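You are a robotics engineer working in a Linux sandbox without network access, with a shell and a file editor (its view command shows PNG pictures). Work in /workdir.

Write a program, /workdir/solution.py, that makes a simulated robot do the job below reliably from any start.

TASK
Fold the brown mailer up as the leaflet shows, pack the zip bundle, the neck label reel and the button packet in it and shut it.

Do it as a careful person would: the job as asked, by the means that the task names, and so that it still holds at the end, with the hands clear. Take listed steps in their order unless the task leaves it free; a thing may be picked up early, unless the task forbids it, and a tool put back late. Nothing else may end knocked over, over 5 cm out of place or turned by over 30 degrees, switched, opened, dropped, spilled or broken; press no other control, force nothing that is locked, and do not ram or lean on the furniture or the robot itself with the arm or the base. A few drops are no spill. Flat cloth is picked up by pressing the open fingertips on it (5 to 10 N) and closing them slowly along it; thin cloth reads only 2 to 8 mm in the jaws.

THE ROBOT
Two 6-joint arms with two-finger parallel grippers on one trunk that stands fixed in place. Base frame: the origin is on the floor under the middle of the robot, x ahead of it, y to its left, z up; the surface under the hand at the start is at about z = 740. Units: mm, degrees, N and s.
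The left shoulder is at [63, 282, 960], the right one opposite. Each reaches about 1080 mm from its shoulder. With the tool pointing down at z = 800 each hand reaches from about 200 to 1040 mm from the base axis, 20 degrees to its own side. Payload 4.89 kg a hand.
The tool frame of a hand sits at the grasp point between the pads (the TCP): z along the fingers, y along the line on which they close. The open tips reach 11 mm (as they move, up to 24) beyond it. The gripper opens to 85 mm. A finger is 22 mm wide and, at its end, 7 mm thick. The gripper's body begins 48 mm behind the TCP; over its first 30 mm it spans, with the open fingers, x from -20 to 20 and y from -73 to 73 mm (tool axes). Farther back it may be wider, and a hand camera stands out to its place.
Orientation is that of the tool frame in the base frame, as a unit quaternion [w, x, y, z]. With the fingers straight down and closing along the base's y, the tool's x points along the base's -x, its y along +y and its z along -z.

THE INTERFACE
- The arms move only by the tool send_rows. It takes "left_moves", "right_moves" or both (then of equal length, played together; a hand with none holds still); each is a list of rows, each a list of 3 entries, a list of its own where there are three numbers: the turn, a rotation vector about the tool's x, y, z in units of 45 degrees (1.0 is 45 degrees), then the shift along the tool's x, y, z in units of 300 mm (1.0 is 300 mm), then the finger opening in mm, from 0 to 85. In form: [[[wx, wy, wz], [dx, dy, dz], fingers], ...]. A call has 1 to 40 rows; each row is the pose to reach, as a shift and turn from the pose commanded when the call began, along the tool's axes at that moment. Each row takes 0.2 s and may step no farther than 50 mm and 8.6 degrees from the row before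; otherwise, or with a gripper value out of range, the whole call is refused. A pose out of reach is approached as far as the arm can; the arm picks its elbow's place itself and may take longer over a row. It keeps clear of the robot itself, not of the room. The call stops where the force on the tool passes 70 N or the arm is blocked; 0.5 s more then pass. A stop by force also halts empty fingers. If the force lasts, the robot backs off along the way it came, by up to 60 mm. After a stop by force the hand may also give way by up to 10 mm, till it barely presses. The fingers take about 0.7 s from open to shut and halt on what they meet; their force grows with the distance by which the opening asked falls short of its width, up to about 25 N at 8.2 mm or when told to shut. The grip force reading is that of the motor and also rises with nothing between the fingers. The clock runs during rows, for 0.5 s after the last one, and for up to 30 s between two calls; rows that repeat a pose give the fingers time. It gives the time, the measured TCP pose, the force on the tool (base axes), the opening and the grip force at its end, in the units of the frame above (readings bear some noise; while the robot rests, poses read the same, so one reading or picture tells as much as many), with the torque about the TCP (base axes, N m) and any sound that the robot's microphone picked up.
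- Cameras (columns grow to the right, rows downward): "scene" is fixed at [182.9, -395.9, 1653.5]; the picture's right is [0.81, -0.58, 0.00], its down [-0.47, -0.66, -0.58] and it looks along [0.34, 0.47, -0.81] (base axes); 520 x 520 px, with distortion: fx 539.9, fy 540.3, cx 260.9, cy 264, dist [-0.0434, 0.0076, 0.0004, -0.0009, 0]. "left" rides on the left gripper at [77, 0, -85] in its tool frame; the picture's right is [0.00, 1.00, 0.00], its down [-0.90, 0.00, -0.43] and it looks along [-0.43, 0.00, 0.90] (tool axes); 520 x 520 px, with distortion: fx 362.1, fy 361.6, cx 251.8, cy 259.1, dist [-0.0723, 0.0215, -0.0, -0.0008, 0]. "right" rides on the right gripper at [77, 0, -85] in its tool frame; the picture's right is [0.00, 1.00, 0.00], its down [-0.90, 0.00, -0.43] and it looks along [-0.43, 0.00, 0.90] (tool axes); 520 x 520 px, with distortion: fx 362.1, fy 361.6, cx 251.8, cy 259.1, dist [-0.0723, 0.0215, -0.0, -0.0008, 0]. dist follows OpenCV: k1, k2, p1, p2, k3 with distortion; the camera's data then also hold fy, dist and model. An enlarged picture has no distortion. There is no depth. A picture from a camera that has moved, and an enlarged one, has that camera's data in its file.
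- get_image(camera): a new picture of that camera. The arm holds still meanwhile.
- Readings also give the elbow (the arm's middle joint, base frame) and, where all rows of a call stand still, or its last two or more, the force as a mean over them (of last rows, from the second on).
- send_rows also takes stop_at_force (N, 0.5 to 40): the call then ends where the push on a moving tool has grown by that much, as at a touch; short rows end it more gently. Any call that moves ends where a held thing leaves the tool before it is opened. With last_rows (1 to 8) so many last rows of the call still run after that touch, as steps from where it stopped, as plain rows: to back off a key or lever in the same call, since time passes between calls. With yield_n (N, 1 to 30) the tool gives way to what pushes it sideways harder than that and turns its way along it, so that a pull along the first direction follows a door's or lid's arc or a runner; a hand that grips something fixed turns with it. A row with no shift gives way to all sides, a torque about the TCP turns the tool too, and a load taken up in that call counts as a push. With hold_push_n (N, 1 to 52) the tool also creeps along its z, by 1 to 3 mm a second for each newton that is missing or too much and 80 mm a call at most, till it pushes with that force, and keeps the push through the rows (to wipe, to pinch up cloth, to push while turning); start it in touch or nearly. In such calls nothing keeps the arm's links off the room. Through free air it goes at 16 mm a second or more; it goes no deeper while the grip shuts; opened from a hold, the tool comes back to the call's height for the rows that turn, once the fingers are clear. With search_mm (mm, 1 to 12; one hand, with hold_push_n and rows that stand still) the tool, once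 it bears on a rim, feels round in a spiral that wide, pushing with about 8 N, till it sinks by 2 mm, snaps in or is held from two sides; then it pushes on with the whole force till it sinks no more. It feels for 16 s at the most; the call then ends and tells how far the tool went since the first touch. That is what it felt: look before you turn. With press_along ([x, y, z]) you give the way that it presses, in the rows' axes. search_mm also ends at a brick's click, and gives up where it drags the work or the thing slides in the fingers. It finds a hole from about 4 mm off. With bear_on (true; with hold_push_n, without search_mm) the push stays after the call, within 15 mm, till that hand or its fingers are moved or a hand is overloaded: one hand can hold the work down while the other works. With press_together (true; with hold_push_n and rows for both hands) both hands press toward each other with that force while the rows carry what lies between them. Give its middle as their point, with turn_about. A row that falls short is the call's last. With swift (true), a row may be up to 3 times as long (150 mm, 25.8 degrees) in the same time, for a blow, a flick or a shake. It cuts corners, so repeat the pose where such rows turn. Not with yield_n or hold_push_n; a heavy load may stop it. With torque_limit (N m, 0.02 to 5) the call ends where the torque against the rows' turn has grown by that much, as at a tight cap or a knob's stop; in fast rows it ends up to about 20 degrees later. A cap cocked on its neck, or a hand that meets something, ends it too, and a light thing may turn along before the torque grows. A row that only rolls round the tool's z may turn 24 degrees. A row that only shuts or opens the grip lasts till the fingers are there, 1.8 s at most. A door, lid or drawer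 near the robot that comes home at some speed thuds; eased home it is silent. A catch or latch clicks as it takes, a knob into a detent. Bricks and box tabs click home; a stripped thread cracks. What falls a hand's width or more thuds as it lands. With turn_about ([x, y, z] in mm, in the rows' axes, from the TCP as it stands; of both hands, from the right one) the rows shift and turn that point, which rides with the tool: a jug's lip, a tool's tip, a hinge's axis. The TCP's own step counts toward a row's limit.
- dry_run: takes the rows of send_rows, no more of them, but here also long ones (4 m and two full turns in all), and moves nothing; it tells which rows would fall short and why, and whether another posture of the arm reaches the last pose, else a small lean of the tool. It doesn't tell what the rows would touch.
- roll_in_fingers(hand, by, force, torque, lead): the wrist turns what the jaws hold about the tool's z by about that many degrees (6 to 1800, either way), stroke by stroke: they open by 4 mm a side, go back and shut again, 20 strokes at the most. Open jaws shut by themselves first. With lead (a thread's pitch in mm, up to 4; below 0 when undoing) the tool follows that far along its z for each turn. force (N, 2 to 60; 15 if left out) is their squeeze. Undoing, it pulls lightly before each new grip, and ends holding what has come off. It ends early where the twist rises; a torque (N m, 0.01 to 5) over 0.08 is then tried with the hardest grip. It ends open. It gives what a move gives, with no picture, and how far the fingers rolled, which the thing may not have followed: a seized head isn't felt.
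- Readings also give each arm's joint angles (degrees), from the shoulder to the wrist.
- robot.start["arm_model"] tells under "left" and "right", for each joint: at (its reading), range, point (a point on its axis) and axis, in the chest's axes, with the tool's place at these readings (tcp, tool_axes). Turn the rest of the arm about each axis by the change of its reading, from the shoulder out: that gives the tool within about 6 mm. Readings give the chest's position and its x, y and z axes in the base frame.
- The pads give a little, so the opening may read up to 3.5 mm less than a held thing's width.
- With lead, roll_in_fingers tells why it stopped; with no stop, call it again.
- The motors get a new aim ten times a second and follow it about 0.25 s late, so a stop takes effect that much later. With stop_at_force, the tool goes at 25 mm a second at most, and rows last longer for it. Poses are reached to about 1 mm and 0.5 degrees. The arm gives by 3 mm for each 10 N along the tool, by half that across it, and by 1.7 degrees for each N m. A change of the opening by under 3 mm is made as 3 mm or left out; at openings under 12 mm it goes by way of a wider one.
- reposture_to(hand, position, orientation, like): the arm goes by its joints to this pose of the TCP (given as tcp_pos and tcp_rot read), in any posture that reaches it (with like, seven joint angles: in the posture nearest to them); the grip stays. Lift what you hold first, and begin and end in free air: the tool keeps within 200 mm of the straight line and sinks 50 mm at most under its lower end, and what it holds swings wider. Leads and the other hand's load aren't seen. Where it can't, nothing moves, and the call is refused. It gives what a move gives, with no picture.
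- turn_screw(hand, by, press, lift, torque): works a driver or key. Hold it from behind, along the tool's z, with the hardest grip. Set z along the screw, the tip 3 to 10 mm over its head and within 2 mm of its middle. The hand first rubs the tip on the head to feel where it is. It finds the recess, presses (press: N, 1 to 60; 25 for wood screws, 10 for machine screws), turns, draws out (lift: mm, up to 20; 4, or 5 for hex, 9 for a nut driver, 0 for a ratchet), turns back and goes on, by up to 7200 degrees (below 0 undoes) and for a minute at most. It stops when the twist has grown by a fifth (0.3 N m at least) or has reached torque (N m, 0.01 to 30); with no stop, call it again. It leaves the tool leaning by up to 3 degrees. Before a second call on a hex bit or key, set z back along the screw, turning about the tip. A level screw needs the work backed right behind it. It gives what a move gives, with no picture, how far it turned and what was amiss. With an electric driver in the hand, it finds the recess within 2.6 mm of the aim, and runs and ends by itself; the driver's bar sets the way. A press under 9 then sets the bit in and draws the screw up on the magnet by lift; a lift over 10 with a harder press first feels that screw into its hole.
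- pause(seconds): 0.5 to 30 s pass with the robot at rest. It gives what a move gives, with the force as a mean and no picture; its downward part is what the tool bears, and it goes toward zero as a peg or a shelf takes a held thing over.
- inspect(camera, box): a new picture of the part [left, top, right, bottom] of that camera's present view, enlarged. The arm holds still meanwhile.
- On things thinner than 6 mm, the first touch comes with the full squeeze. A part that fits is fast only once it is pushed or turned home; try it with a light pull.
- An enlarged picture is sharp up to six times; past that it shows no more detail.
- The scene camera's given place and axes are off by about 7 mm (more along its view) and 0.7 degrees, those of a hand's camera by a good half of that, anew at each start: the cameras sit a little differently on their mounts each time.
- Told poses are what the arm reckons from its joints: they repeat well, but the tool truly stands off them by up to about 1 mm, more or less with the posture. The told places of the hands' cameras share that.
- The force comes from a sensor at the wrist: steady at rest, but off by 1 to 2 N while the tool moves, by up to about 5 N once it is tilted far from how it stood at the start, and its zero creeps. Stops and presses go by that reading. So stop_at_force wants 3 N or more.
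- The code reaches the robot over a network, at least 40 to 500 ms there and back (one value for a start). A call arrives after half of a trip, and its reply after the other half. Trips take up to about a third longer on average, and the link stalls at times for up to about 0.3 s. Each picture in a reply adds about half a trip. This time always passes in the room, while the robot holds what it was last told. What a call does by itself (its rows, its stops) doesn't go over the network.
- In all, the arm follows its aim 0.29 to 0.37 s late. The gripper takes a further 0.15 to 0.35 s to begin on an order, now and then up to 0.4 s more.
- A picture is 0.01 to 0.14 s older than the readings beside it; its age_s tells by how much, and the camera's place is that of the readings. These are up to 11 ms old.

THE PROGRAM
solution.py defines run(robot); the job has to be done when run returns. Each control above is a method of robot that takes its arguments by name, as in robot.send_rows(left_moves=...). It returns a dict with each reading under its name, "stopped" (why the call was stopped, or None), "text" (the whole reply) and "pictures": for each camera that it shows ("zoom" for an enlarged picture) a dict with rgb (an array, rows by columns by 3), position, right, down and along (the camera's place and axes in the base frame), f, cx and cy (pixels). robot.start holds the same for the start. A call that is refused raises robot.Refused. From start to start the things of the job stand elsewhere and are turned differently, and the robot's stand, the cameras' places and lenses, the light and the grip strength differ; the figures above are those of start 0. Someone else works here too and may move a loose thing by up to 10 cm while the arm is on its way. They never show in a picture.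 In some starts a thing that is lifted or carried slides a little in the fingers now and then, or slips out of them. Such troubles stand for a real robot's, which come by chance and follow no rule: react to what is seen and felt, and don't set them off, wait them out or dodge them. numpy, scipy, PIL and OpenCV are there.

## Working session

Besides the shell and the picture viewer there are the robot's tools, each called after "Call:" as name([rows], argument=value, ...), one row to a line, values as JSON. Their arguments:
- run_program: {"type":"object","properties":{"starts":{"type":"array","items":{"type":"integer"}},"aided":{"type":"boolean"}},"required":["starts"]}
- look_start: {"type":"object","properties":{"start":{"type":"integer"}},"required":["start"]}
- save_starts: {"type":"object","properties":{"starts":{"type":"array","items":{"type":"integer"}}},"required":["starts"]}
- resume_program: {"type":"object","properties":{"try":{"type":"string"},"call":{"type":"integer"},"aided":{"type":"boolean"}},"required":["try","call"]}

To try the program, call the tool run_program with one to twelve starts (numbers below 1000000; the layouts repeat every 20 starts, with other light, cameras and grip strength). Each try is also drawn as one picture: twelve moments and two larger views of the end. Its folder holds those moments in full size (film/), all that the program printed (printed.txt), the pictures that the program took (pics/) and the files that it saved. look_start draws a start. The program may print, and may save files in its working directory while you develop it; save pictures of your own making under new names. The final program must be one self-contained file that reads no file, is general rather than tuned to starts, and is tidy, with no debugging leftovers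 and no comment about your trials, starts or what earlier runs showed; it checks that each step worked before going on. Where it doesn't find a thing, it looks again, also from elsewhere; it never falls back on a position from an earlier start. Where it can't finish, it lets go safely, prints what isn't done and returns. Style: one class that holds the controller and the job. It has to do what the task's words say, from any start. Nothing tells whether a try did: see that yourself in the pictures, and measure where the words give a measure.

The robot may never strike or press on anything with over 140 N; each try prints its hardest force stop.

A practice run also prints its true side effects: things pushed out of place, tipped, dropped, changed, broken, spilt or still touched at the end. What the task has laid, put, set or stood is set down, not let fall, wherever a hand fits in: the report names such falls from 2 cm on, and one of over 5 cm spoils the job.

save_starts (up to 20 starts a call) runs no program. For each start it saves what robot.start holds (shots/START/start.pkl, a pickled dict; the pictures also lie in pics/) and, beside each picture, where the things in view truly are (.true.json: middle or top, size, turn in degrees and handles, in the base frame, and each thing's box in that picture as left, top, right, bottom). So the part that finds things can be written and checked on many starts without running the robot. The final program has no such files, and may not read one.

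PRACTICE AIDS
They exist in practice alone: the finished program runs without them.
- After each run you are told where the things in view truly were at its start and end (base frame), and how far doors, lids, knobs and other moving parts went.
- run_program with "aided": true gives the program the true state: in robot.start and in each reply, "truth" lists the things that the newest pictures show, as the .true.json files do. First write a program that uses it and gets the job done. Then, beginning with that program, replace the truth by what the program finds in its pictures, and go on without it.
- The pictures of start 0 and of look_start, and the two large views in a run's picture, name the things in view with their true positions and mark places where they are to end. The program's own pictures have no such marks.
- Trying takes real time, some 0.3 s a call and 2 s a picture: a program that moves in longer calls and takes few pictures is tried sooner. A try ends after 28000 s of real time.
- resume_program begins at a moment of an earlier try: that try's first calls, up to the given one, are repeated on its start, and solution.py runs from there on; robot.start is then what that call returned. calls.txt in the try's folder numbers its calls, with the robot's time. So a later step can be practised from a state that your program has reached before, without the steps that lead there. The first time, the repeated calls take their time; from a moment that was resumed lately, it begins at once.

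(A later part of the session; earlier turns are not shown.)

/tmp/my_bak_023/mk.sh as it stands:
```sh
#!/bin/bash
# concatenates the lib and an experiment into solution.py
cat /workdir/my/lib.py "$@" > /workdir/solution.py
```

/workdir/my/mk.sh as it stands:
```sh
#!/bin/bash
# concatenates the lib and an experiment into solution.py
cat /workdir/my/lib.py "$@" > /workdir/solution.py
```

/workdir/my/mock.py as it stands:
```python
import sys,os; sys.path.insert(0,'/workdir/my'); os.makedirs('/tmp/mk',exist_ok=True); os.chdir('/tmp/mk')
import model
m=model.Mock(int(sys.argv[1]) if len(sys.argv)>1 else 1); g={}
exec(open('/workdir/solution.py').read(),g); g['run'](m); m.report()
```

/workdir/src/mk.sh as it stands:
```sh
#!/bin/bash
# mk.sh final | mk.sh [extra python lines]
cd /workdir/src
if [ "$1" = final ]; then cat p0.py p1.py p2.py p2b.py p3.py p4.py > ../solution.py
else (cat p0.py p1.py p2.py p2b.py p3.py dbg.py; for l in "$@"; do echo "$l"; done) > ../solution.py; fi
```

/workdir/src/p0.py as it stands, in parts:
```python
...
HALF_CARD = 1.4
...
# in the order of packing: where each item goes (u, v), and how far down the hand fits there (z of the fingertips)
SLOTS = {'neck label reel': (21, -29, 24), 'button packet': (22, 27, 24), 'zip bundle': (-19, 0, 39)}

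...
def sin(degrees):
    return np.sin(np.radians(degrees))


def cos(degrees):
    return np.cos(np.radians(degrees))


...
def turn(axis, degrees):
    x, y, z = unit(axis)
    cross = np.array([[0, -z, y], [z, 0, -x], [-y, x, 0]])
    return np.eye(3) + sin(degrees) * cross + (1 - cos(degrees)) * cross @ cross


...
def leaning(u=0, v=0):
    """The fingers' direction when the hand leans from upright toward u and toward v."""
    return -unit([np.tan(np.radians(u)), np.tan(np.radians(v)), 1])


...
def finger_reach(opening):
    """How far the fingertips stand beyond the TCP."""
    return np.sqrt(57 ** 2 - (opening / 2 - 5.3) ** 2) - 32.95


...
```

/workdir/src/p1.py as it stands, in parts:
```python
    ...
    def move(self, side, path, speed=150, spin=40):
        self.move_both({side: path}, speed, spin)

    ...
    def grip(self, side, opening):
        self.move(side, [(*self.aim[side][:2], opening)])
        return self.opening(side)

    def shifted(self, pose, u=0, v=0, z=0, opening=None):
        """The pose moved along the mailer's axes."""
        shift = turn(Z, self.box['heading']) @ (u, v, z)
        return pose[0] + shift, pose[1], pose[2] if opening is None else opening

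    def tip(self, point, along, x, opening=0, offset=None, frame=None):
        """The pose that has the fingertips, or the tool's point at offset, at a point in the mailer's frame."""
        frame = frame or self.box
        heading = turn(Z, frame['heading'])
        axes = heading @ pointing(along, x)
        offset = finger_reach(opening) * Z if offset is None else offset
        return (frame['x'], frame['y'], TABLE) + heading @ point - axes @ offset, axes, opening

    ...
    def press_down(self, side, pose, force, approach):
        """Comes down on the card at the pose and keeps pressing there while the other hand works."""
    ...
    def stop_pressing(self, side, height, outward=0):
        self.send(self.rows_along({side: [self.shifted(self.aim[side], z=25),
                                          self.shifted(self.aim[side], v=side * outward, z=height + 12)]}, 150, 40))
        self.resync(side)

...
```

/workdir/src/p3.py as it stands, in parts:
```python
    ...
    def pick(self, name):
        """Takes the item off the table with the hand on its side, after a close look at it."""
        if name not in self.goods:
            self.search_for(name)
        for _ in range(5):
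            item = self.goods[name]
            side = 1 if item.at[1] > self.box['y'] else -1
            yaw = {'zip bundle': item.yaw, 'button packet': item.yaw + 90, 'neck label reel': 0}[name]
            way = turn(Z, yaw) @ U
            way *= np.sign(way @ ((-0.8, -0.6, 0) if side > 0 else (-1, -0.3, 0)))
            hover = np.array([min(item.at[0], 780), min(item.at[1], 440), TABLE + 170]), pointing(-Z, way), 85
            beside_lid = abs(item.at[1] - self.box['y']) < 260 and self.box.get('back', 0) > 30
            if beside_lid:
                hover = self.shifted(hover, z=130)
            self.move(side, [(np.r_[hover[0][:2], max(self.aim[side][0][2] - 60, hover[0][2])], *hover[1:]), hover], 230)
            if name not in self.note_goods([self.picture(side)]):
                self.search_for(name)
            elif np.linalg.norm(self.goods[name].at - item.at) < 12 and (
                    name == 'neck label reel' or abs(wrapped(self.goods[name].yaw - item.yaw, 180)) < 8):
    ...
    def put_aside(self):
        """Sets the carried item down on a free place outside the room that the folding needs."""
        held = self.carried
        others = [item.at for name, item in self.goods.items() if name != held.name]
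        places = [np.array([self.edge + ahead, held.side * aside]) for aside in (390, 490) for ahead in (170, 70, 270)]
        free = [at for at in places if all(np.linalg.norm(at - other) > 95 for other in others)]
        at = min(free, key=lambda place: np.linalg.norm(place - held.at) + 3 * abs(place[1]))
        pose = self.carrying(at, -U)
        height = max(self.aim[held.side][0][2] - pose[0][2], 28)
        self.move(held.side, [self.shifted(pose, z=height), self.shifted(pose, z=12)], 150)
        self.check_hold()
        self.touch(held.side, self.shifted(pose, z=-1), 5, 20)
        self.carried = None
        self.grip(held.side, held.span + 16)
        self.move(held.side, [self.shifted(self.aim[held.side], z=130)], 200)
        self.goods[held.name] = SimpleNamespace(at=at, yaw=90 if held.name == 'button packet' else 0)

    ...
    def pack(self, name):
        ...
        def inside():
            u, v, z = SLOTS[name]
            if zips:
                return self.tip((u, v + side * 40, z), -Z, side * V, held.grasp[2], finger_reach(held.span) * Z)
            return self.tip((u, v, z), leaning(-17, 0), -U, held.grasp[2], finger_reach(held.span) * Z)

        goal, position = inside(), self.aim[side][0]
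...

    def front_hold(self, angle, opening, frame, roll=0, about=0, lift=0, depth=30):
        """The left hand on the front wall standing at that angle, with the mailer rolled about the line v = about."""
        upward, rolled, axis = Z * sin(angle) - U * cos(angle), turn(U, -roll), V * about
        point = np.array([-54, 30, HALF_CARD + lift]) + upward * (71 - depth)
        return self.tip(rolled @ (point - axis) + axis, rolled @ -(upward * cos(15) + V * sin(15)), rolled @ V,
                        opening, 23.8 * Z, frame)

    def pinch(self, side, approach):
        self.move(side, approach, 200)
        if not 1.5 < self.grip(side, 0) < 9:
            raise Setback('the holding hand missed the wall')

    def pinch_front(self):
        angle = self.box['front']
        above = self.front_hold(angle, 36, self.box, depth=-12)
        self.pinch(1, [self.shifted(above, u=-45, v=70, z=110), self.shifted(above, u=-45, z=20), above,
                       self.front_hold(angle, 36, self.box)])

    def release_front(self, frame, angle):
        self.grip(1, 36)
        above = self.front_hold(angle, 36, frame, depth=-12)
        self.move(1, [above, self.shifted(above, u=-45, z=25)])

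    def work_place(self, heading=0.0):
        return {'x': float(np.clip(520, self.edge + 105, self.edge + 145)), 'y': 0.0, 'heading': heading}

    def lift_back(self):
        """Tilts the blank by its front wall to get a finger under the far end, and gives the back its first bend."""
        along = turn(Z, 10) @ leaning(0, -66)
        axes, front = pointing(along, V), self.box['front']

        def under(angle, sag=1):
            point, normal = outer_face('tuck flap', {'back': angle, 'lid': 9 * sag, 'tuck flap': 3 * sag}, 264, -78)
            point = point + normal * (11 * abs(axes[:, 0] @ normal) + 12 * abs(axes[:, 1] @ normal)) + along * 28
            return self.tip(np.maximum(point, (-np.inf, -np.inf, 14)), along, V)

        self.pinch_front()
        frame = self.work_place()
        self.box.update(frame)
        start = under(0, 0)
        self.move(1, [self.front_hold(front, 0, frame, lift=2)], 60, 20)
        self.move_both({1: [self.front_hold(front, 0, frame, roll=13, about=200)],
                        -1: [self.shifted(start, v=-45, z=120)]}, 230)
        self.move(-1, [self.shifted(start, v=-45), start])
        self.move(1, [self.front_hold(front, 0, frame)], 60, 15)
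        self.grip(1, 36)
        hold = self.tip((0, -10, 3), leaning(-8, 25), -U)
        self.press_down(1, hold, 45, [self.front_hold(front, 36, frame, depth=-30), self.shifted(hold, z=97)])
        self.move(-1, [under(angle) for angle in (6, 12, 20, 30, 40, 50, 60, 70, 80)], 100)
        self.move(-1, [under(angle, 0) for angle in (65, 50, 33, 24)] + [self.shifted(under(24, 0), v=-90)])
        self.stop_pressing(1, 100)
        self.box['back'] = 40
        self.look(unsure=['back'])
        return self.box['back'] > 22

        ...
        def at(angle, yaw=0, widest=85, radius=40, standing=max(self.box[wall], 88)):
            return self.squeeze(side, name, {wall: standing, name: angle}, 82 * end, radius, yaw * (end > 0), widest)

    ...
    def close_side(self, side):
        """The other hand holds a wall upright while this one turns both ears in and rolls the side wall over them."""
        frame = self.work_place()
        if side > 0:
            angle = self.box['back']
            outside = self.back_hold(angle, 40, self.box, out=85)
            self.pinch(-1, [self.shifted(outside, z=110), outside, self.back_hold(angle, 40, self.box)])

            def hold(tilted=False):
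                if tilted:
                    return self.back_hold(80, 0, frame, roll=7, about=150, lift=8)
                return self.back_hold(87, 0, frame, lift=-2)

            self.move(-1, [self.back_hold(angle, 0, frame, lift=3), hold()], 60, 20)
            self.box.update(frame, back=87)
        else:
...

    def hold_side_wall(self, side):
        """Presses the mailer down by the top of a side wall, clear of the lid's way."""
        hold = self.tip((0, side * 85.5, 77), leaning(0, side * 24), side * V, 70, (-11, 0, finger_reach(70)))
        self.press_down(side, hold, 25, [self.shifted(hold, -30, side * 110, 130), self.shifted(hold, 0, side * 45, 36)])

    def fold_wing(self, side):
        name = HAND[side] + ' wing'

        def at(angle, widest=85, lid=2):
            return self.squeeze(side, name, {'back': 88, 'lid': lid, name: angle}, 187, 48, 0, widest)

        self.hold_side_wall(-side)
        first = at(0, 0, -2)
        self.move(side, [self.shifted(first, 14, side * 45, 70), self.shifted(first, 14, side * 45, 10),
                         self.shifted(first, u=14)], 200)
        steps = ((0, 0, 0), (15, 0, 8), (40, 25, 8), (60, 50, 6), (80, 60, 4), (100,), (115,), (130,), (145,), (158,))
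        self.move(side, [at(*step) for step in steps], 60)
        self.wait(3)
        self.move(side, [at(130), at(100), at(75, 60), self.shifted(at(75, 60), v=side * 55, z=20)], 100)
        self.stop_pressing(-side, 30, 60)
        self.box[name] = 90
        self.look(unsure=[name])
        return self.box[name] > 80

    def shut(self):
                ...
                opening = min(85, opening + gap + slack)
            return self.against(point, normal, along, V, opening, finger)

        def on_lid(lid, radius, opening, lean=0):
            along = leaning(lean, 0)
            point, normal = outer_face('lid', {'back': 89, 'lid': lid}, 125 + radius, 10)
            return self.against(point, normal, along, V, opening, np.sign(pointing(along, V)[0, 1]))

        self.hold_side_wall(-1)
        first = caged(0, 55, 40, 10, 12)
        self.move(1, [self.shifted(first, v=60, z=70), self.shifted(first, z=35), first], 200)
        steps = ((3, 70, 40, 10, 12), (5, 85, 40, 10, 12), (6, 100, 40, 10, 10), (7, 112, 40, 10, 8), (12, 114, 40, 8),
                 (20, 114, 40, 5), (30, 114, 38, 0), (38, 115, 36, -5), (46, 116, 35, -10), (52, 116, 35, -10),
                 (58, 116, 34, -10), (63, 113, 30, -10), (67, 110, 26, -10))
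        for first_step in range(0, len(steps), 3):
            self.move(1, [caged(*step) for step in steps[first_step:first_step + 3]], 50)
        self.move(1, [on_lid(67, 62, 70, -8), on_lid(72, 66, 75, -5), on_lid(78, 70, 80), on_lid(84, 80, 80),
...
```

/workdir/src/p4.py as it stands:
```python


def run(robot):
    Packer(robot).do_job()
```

```bash
cd /workdir/src && python3 - <<'E'
import re
s=open('p3.py').read()
def rep(a,b,n=1):
    global s
    assert s.count(a)>=1,a
    if n: assert s.count(a)==n,(a,s.count(a))
    s=s.replace(a,b)
rep("""            yaw = {'zip bundle': item.yaw, 'button packet': item.yaw + 90, 'neck label reel': 0}[name]
            way = turn(Z, yaw) @ U
            way *= np.sign(way @ ((-0.8, -0.6, 0) if side > 0 else (-1, -0.3, 0)))
""","""            yaw = {'zip bundle': item.yaw, 'button packet': item.yaw + 90, 'neck label reel': side * 35}[name]
            way = turn(Z, yaw) @ U
            way *= np.sign(way @ (-0.8, -0.6 * side, 0))
""")
rep("""        places = [np.array([self.edge + ahead, held.side * aside]) for aside in (390, 490) for ahead in (170, 70, 270)]
""","""        nearest = max(self.edge + 80, 500)
        places = [np.array([nearest + ahead, held.side * aside]) for aside in (390, 490) for ahead in (0, 100, 200)]
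""")
rep("""            return self.tip((u, v, z), leaning(-17, 0), -U, held.grasp[2], finger_reach(held.span) * Z)
""","""            return self.tip((u, v, z), leaning(-20, -16 * np.sign(v)), -U, held.grasp[2], finger_reach(held.span) * Z)
""")
rep("""    def front_hold(self, angle, opening, frame, roll=0, about=0, lift=0, depth=30):
        \"\"\"The left hand on the front wall standing at that angle, with the mailer rolled about the line v = about.\"\"\"
        upward, rolled, axis = Z * sin(angle) - U * cos(angle), turn(U, -roll), V * about
        point = np.array([-54, 30, HALF_CARD + lift]) + upward * (71 - depth)
        return self.tip(rolled @ (point - axis) + axis, rolled @ -(upward * cos(15) + V * sin(15)), rolled @ V,
                        opening, 23.8 * Z, frame)
""","""    def front_hold(self, angle, opening, frame, roll=0, about=0, lift=0, depth=30, side=1):
        \"\"\"A hand on the front wall standing at that angle, with the mailer rolled about the line v = about.\"\"\"
        upward, rolled, axis = Z * sin(angle) - U * cos(angle), turn(U, -roll), V * about
        point = np.array([-54, side * 30, HALF_CARD + lift]) + upward * (71 - depth)
        if opening:
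            upward = turn(V, -6 if depth > 0 else -10) @ upward
        return self.tip(rolled @ (point - axis) + axis, rolled @ -(upward * cos(15) + side * V * sin(15)),
                        rolled @ V * side, opening, 23.8 * Z, frame)
""")
rep("""    def pinch_front(self):
        angle = self.box['front']
        above = self.front_hold(angle, 36, self.box, depth=-12)
        self.pinch(1, [self.shifted(above, u=-45, v=70, z=110), self.shifted(above, u=-45, z=20), above,
                       self.front_hold(angle, 36, self.box)])

    def release_front(self, frame, angle):
        self.grip(1, 36)
        above = self.front_hold(angle, 36, frame, depth=-12)
        self.move(1, [above, self.shifted(above, u=-45, z=25)])
""","""    def pinch_front(self, side=1):
        angle = self.box['front']
        above, astride = (self.front_hold(angle, 36, self.box, depth=depth, side=side) for depth in (-12, 30))
        self.pinch(side, [self.shifted(above, -45, side * 70, 110), self.shifted(above, -45, 0, 20), above, astride,
                          self.front_hold(angle, 0, self.box, side=side)[:2] + (22,)])

    def release_front(self, frame, angle, side=1):
        self.grip(side, 22)
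        above, astride = (self.front_hold(angle, 36, frame, depth=depth, side=side) for depth in (-12, 30))
        self.move(side, [astride, above, self.shifted(above, u=-45, z=25)])
""")
rep("""        self.pinch_front()
        frame = self.work_place()
        self.box.update(frame)
        start = under(0, 0)
""","""        self.pinch_front()
        frame = {**self.work_place(), 'x': self.edge + 95}
        self.box.update(frame)
        start = under(0, 0)
""")
rep("""        self.hold_side_wall(-side)
        first = at(0, 0, -2)
""","""        self.pinch_front(-side)
        frame = self.work_place()
        self.move(-side, [self.front_hold(90, 0, frame, lift=-2, side=-side)], 60, 20)
        self.box.update(frame)
        first = at(0, 0, -2)
""")
rep("""        self.stop_pressing(-side, 30, 60)
        self.box[name] = 90
""","""        self.release_front(frame, 90, -side)
        self.box[name] = 90
""")
open('p3.py','w').write(s)
s=open('p0.py').read()
rep("{'neck label reel': (21, -29, 24), 'button packet': (22, 27, 24),","{'neck label reel': (21, -35, 21), 'button packet': (22, 33, 21),")
open('p0.py','w').write(s)
E
./mk.sh; time python3 mock.py 1 347 c
```

```text
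The mailer is packed and shut.
raise_front           chest    29.7 call 33 right raise_front:770
raise_front           gap      28.7 call 33 lknu--grip raise_front:770
close_side 1          sing      0.3 call 76 right roll_wall:921
close_side -1         gap      26.0 call 124 lplug-grip roll_wall:929
make_room pick:622 r table:8pad+
make_room pick:624 r table:2pad+
make_room put_aside:655 r table:1pad+
make_room put_aside:657 r table:6pad+
bring_to_edge bring_to_edge:742 l floor:0pad- table:3pad-
bring_to_edge bring_to_edge:744 l table:-11pad- floor:-1pad+
bring_to_edge bring_to_edge:745 l table:-11pad- floor:-1pad+ front:-1pad+ ro:0fin- rfe:-1pad-
raise_front raise_front:767 l floor:-1pad- table:-1pad+
raise_front raise_front:768 r table:-22pad+
raise_front raise_front:770 r table:-22pad+ front:-1pad-
lift_back pinch_front:797 l front:-1pad+
lift_back lift_back:822 l front:-1pad+
lift_back lift_back:823 l front:-1pad-
lift_back lift_back:825 r table:3fin+ tuck:-0fin+
lift_back lift_back:826 l front:-1pad+
lift_back lift_back:829 l floor:-1pad+ table:-0pad+
lift_back lift_back:830 r table:8fin+ tuck:5fin+
raise_back raise_back:846 l table:-3pad+ lo:-1pad- lt:-1pad+ li:-0fin+
raise_back raise_back:848 r tuck:1knu+
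raise_back raise_back:849 r tuck:-1pad- lid:0fin- rwing:8fin-
close_side 1 close_side:953 r rbe:-1pad+ rwing:6cam back:-1pad+
close_side 1 close_side:960 r back:-1fin- rbe:-1knu- rwing:4knu-
close_side 1 fold_ear:890 l lbe:-1fin+ back:-1pad- lfe:-1fin+ front:-1pad+
close_side 1 fold_ear:893 l back:-1pad- lbe:-1pad- front:-1pad+ lfe:-1fin2+
close_side 1 roll_wall:921 r back:-1pad- rbe:-1fin2- rwing:2pad- lid:0pad-
close_side 1 roll_wall:922 l table:1fin+ li:-1fin+
close_side 1 roll_wall:923 r back:-1pad+ lid:4pad- rbe:-1pad- rwing:5cam
close_side 1 roll_wall:927 l lfe:-0pad+ lbe:8pad+
close_side 1 roll_wall:929 l lfe:-1pad+ lbe:6pad+
close_side 1 roll_wall:931 l lfe:-0pad+ lbe:5pad+
close_side 1 roll_wall:933 l lfe:-1fin2+ lbe:3fin2+ table:8pad- floor:5pad- lo:5pad+
close_side 1 roll_wall:935 l table:8pad- floor:6pad- lfe:3knu+ lbe:9pad+ lo:6pad+
close_side 1 roll_wall:936 l table:8pad- floor:6pad- lfe:3knu+ lo:6pad+
close_side 1 roll_wall:940 l lfe:5pad+
close_side 1 close_side:979 r rbe:5knu- rwing:5cam
close_side -1 pinch_front:797 l front:-1pad+
close_side -1 close_side:970 l front:-1pad+
close_side -1 fold_ear:890 r rbe:-1pad+ back:0pad+ rfe:-1pad+ rwing:6cam front:0pad-
close_side -1 fold_ear:893 r back:1pad+ rfe:-1knu- rbe:-1pad+ front:0pad-
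close_side -1 roll_wall:921 l front:-1pad+
close_side -1 roll_wall:922 r table:1fin- ri:-1fin-
close_side -1 roll_wall:923 l front:-1pad+
close_side -1 roll_wall:927 r rfe:1pad- rbe:8pad-
close_side -1 roll_wall:929 r rfe:-1pad- rbe:4pad-
close_side -1 roll_wall:931 r rfe:-0pad- rbe:4pad-
close_side -1 roll_wall:933 r rfe:-1fin2- rbe:1fin2- table:8pad+ floor:5pad+ ro:5pad-
close_side -1 roll_wall:935 r table:8pad+ floor:6pad+ rfe:3knu- rbe:9pad- ro:6pad-
close_side -1 roll_wall:936 r table:8pad+ floor:6pad+ rfe:3knu- rbe:9pad- ro:6pad-
close_side -1 roll_wall:940 r rfe:4pad-
pack neck label reel pick:622 r table:8pad+
pack neck label reel pick:624 r table:2pad+
pack neck label reel pack:715 r ro:6pad+ rt:6pad+
pack neck label reel pack:718 r floor:6pad+
pack neck label reel pack:722 r floor:7pad+
pack button packet pick:622 r table:9pad+
pack button packet pick:624 r table:2pad+
pack button packet pack:715 r ro:8fin- rt:6pad- ri:6pad-
pack button packet pack:718 r table:8pad- floor:5pad-
pack button packet pack:722 r table:9pad- floor:6pad- lt:8fin2+ li:8fin2+
pack zip bundle pick:622 l table:5pad+
pack zip bundle pick:624 l table:3pad+
pack zip bundle pack:715 l tuck:6knu2+
pack zip bundle pack:717 l tuck:6knu2+ lid:6knu2+
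pack zip bundle pack:718 l lid:6knu2+ tuck:6knu2+ front:8fin2-
pack zip bundle pack:722 l front:4fin- lid:5knu2+
pack zip bundle pack:723 l lid:6knu2+ tuck:6knu2+
bend_flap pinch_front:797 l front:-1pad+
bend_flap bend_flap:997 l front:-1pad+
bend_flap bend_flap:1001 r tuck:-1pad+
bend_flap bend_flap:1002 r tuck:-1pad+ rwing:2knu2-
bend_flap bend_flap:1009 l front:-1fin- lt:7fin2- li:7fin2-
bend_flap release_front:803 l tuck:7knu2+
fold_wing -1 pinch_front:797 l tuck:7knu2+ front:-1pad+
fold_wing -1 fold_wing:1029 l front:-1pad+
fold_wing -1 fold_wing:1035 r rwing:-1pad+ lid:2pad+ tuck:6knu-
fold_wing -1 fold_wing:1037 r lid:3pad+ rwing:-1knu+
fold_wing -1 release_front:803 l tuck:7knu2+
fold_wing 1 pinch_front:797 r tuck:7knu2- rwing:1body front:-1pad+
fold_wing 1 fold_wing:1029 r front:-1pad+ rwing:1body
fold_wing 1 fold_wing:1035 l lwing:-1pad- lid:2pad- tuck:6knu+
fold_wing 1 fold_wing:1037 l lid:3pad- lwing:-1knu-
fold_wing 1 release_front:801 r rwing:1body
fold_wing 1 release_front:803 r rwing:8knu2- tuck:7knu2-
shut hold_side_wall:1019 r lid:7fin- tuck:6plug rwing:2pad- ro:-0pad- rt:-0pad- ri:3pad- rfe:4pad+ rbe:4pad-
shut shut:1071 l tuck:-1pad+ lid:-1fin+
shut shut:1072 l tuck:-1knu2+
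shut shut:1076 l tuck:-1knu2+
shut stop_pressing:268 r lid:7fin- rwing:2pad-
time 572 calls 239/workdir/src/mock.py:56: SyntaxWarning: invalid escape sequence '\|'
  os.system('grep -v "^  #\|^==\|True$" log.txt | tail -12')

real	0m15.352s
user	0m15.251s
sys	0m0.157s
```

```bash
cd /workdir/src && python3 - <<'E'
s=open('p3.py').read()
def rep(a,b,n=1):
    global s
    assert s.count(a)==n,(a,s.count(a))
    s=s.replace(a,b)
rep("lift=0, depth=30, side=1):","lift=0, depth=30):")
rep('"""A hand on the front wall','"""The left hand on the front wall')
rep("[-54, side * 30, HALF","[-54, 30, HALF")
rep("""(upward * cos(15) + side * V * sin(15)),
                        rolled @ V * side, opening""","""(upward * cos(15) + V * sin(15)), rolled @ V,
                        opening""")
rep("def pinch_front(self, side=1):","def pinch_front(self):")
rep("depth=depth, side=side)","depth=depth)",2)
rep("self.pinch(side, [self.shifted(above, -45, side * 70, 110), self.shifted(above, -45, 0, 20), above, astride,\n                          self.front_hold(angle, 0, self.box, side=side)","self.pinch(1, [self.shifted(above, -45, 70, 110), self.shifted(above, -45, 0, 20), above, astride,\n                       self.front_hold(angle, 0, self.box)")
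rep("""    def release_front(self, frame, angle, side=1):
        self.grip(side, 22)""","""    def release_front(self, frame, angle):
        self.grip(1, 22)""")
rep("self.move(side, [astride, above,","self.move(1, [astride, above,")
rep("""        self.pinch_front(-side)
        frame = self.work_place()
        self.move(-side, [self.front_hold(90, 0, frame, lift=-2, side=-side)], 60, 20)
        self.box.update(frame)
""","""        frame = self.work_place()
        if side > 0:
            self.hold_side_wall()
        else:
            self.pinch_front()
            self.move(1, [self.front_hold(90, 0, frame, lift=-2)], 60, 20)
            self.box.update(frame)
""")
rep("""        self.release_front(frame, 90, -side)
""","""        if side > 0:
            self.stop_pressing(-1, 30, 60)
        else:
            self.release_front(frame, 90)
""")
rep("""    def hold_side_wall(self, side):
        \"\"\"Presses the mailer down by the top of a side wall, clear of the lid's way.\"\"\"
        hold = self.tip((0, side * 85.5, 77), leaning(0, side * 24), side * V, 70, (-11, 0, finger_reach(70)))
        self.press_down(side, hold, 25, [self.shifted(hold, -30, side * 110, 130), self.shifted(hold, 0, side * 45, 36)])
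""","""    def hold_side_wall(self):
        \"\"\"The right hand presses the mailer down by the top of its side wall, clear of the lid's way.\"\"\"
        hold = self.tip((0, -85.5, 77), leaning(0, -24), -V, 70, (-11, 0, finger_reach(70)))
        self.press_down(-1, hold, 25, [self.shifted(hold, -30, -110, 130), self.shifted(hold, 0, -45, 36)])
""")
rep("self.hold_side_wall(-1)","self.hold_side_wall()")
open('p3.py','w').write(s)
E
sed -i 's/os.system(.grep -v "^  #\\|^==\\|True$" log.txt | tail -12.)/os.system(r"""grep -v "^  #\\|^==\\|True$\\|^LOOK\\|^GOODS" log.txt | tail -12""")/' mock.py
./mk.sh; for a in "0 300" "2 450" "3 452" "4 300" "5 400" "6 300" "7 450" "8 300" "9 450" "10 450" "11 300" "12 300" "13 445" "14 400" "15 450" "16 298" "17 300" "18 450" "19 350"; do echo "--- $a"; python3 mock.py $a 2>&1 | grep -v "gap      2[5-9]\|chest    2[5-9]\|sing      0.3"; done
```

```text
--- 0 300
The mailer is packed and shut.
raise_front           chest    17.5 call 33 right raise_front:770
raise_front           beam     -0.2 call 32 right raise_front:768
close_side 1          lim       9.2 call 71 left j2 fold_ear:887
close_side -1         lim       9.9 call 112 right j2 fold_ear:887
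time 575 calls 238
--- 2 450
The mailer is packed and shut.
time 575 calls 238
--- 3 452
The mailer is packed and shut.
time 568 calls 238
--- 4 300
The mailer is packed and shut.
make_room             lim       5.1 call 14 right j2 pick:622
raise_front           chest    17.5 call 33 right raise_front:770
raise_front           beam     -6.9 call 32 right raise_front:768
close_side 1          lim       9.2 call 71 left j2 fold_ear:887
close_side -1         lim       9.9 call 112 right j2 fold_ear:887
pack zip bundle       lim       4.3 call 176 left j2 pick:622
time 565 calls 238
--- 5 400
The mailer is packed and shut.
time 564 calls 238
--- 6 300
The mailer is packed and shut.
raise_front           chest    17.5 call 33 right raise_front:770
raise_front           beam     -3.4 call 32 right raise_front:768
close_side 1          lim       9.2 call 71 left j2 fold_ear:887
close_side -1         lim       9.9 call 112 right j2 fold_ear:887
time 570 calls 238
--- 7 450
The mailer is packed and shut.
time 588 calls 247
--- 8 300
Traceback (most recent call last):
  File "<string>", line 1195, in run
  File "<string>", line 1116, in do_job
  File "/workdir/src/mock.py", line 13, in survey
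    P.goods={k:NS(at=np.array(T[k]['centre'][:2],float),yaw=T[k]['yaw']) for k in G['GOODS']}
                              ~^^^
KeyError: 'neck label reel'

CRASH
time 6 calls 2
--- 9 450
The mailer is packed and shut.
time 567 calls 238
--- 10 450
The mailer is packed and shut.
time 584 calls 244
--- 11 300
The mailer is packed and shut.
raise_front           chest    17.5 call 33 right raise_front:770
raise_front           beam     -1.3 call 32 right raise_front:768
close_side 1          lim       9.2 call 71 left j2 fold_ear:887
close_side -1         lim       9.9 call 112 right j2 fold_ear:887
time 573 calls 238
--- 12 300
The mailer is packed and shut.
raise_front           chest    17.5 call 33 right raise_front:770
raise_front           beam     -0.1 call 32 right raise_front:768
close_side 1          lim       9.2 call 71 left j2 fold_ear:887
close_side -1         lim       9.9 call 112 right j2 fold_ear:887
pack zip bundle       leaf     -5.8 call 179 left pack:709
time 578 calls 238
--- 13 445
The mailer is packed and shut.
make_room             leaf     20.6 call 14 right pick:622
time 568 calls 238
--- 14 400
The mailer is packed and shut.
time 574 calls 238
--- 15 450
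The mailer is packed and shut.
time 589 calls 247
--- 16 298
The mailer is packed and shut.
raise_front           chest    17.5 call 33 right raise_front:770
raise_front           beam     -9.1 call 32 right raise_front:768
close_side 1          lim       8.9 call 71 left j2 fold_ear:887
close_side -1         lim       9.6 call 112 right j2 fold_ear:887
time 567 calls 238
--- 17 300
The mailer is packed and shut.
raise_front           chest    17.5 call 24 right raise_front:770
raise_front           beam      2.4 call 23 right raise_front:768
close_side 1          lim       9.2 call 62 left j2 fold_ear:887
close_side -1         lim       9.9 call 103 right j2 fold_ear:887
time 558 calls 229
--- 18 450
The mailer is packed and shut.
time 569 calls 238
--- 19 350
The mailer is packed and shut.
time 571 calls 238
```

```bash
cd /workdir/src && ./mk.sh "Debug.TRUTH=True"
```

```text
(no output)
```

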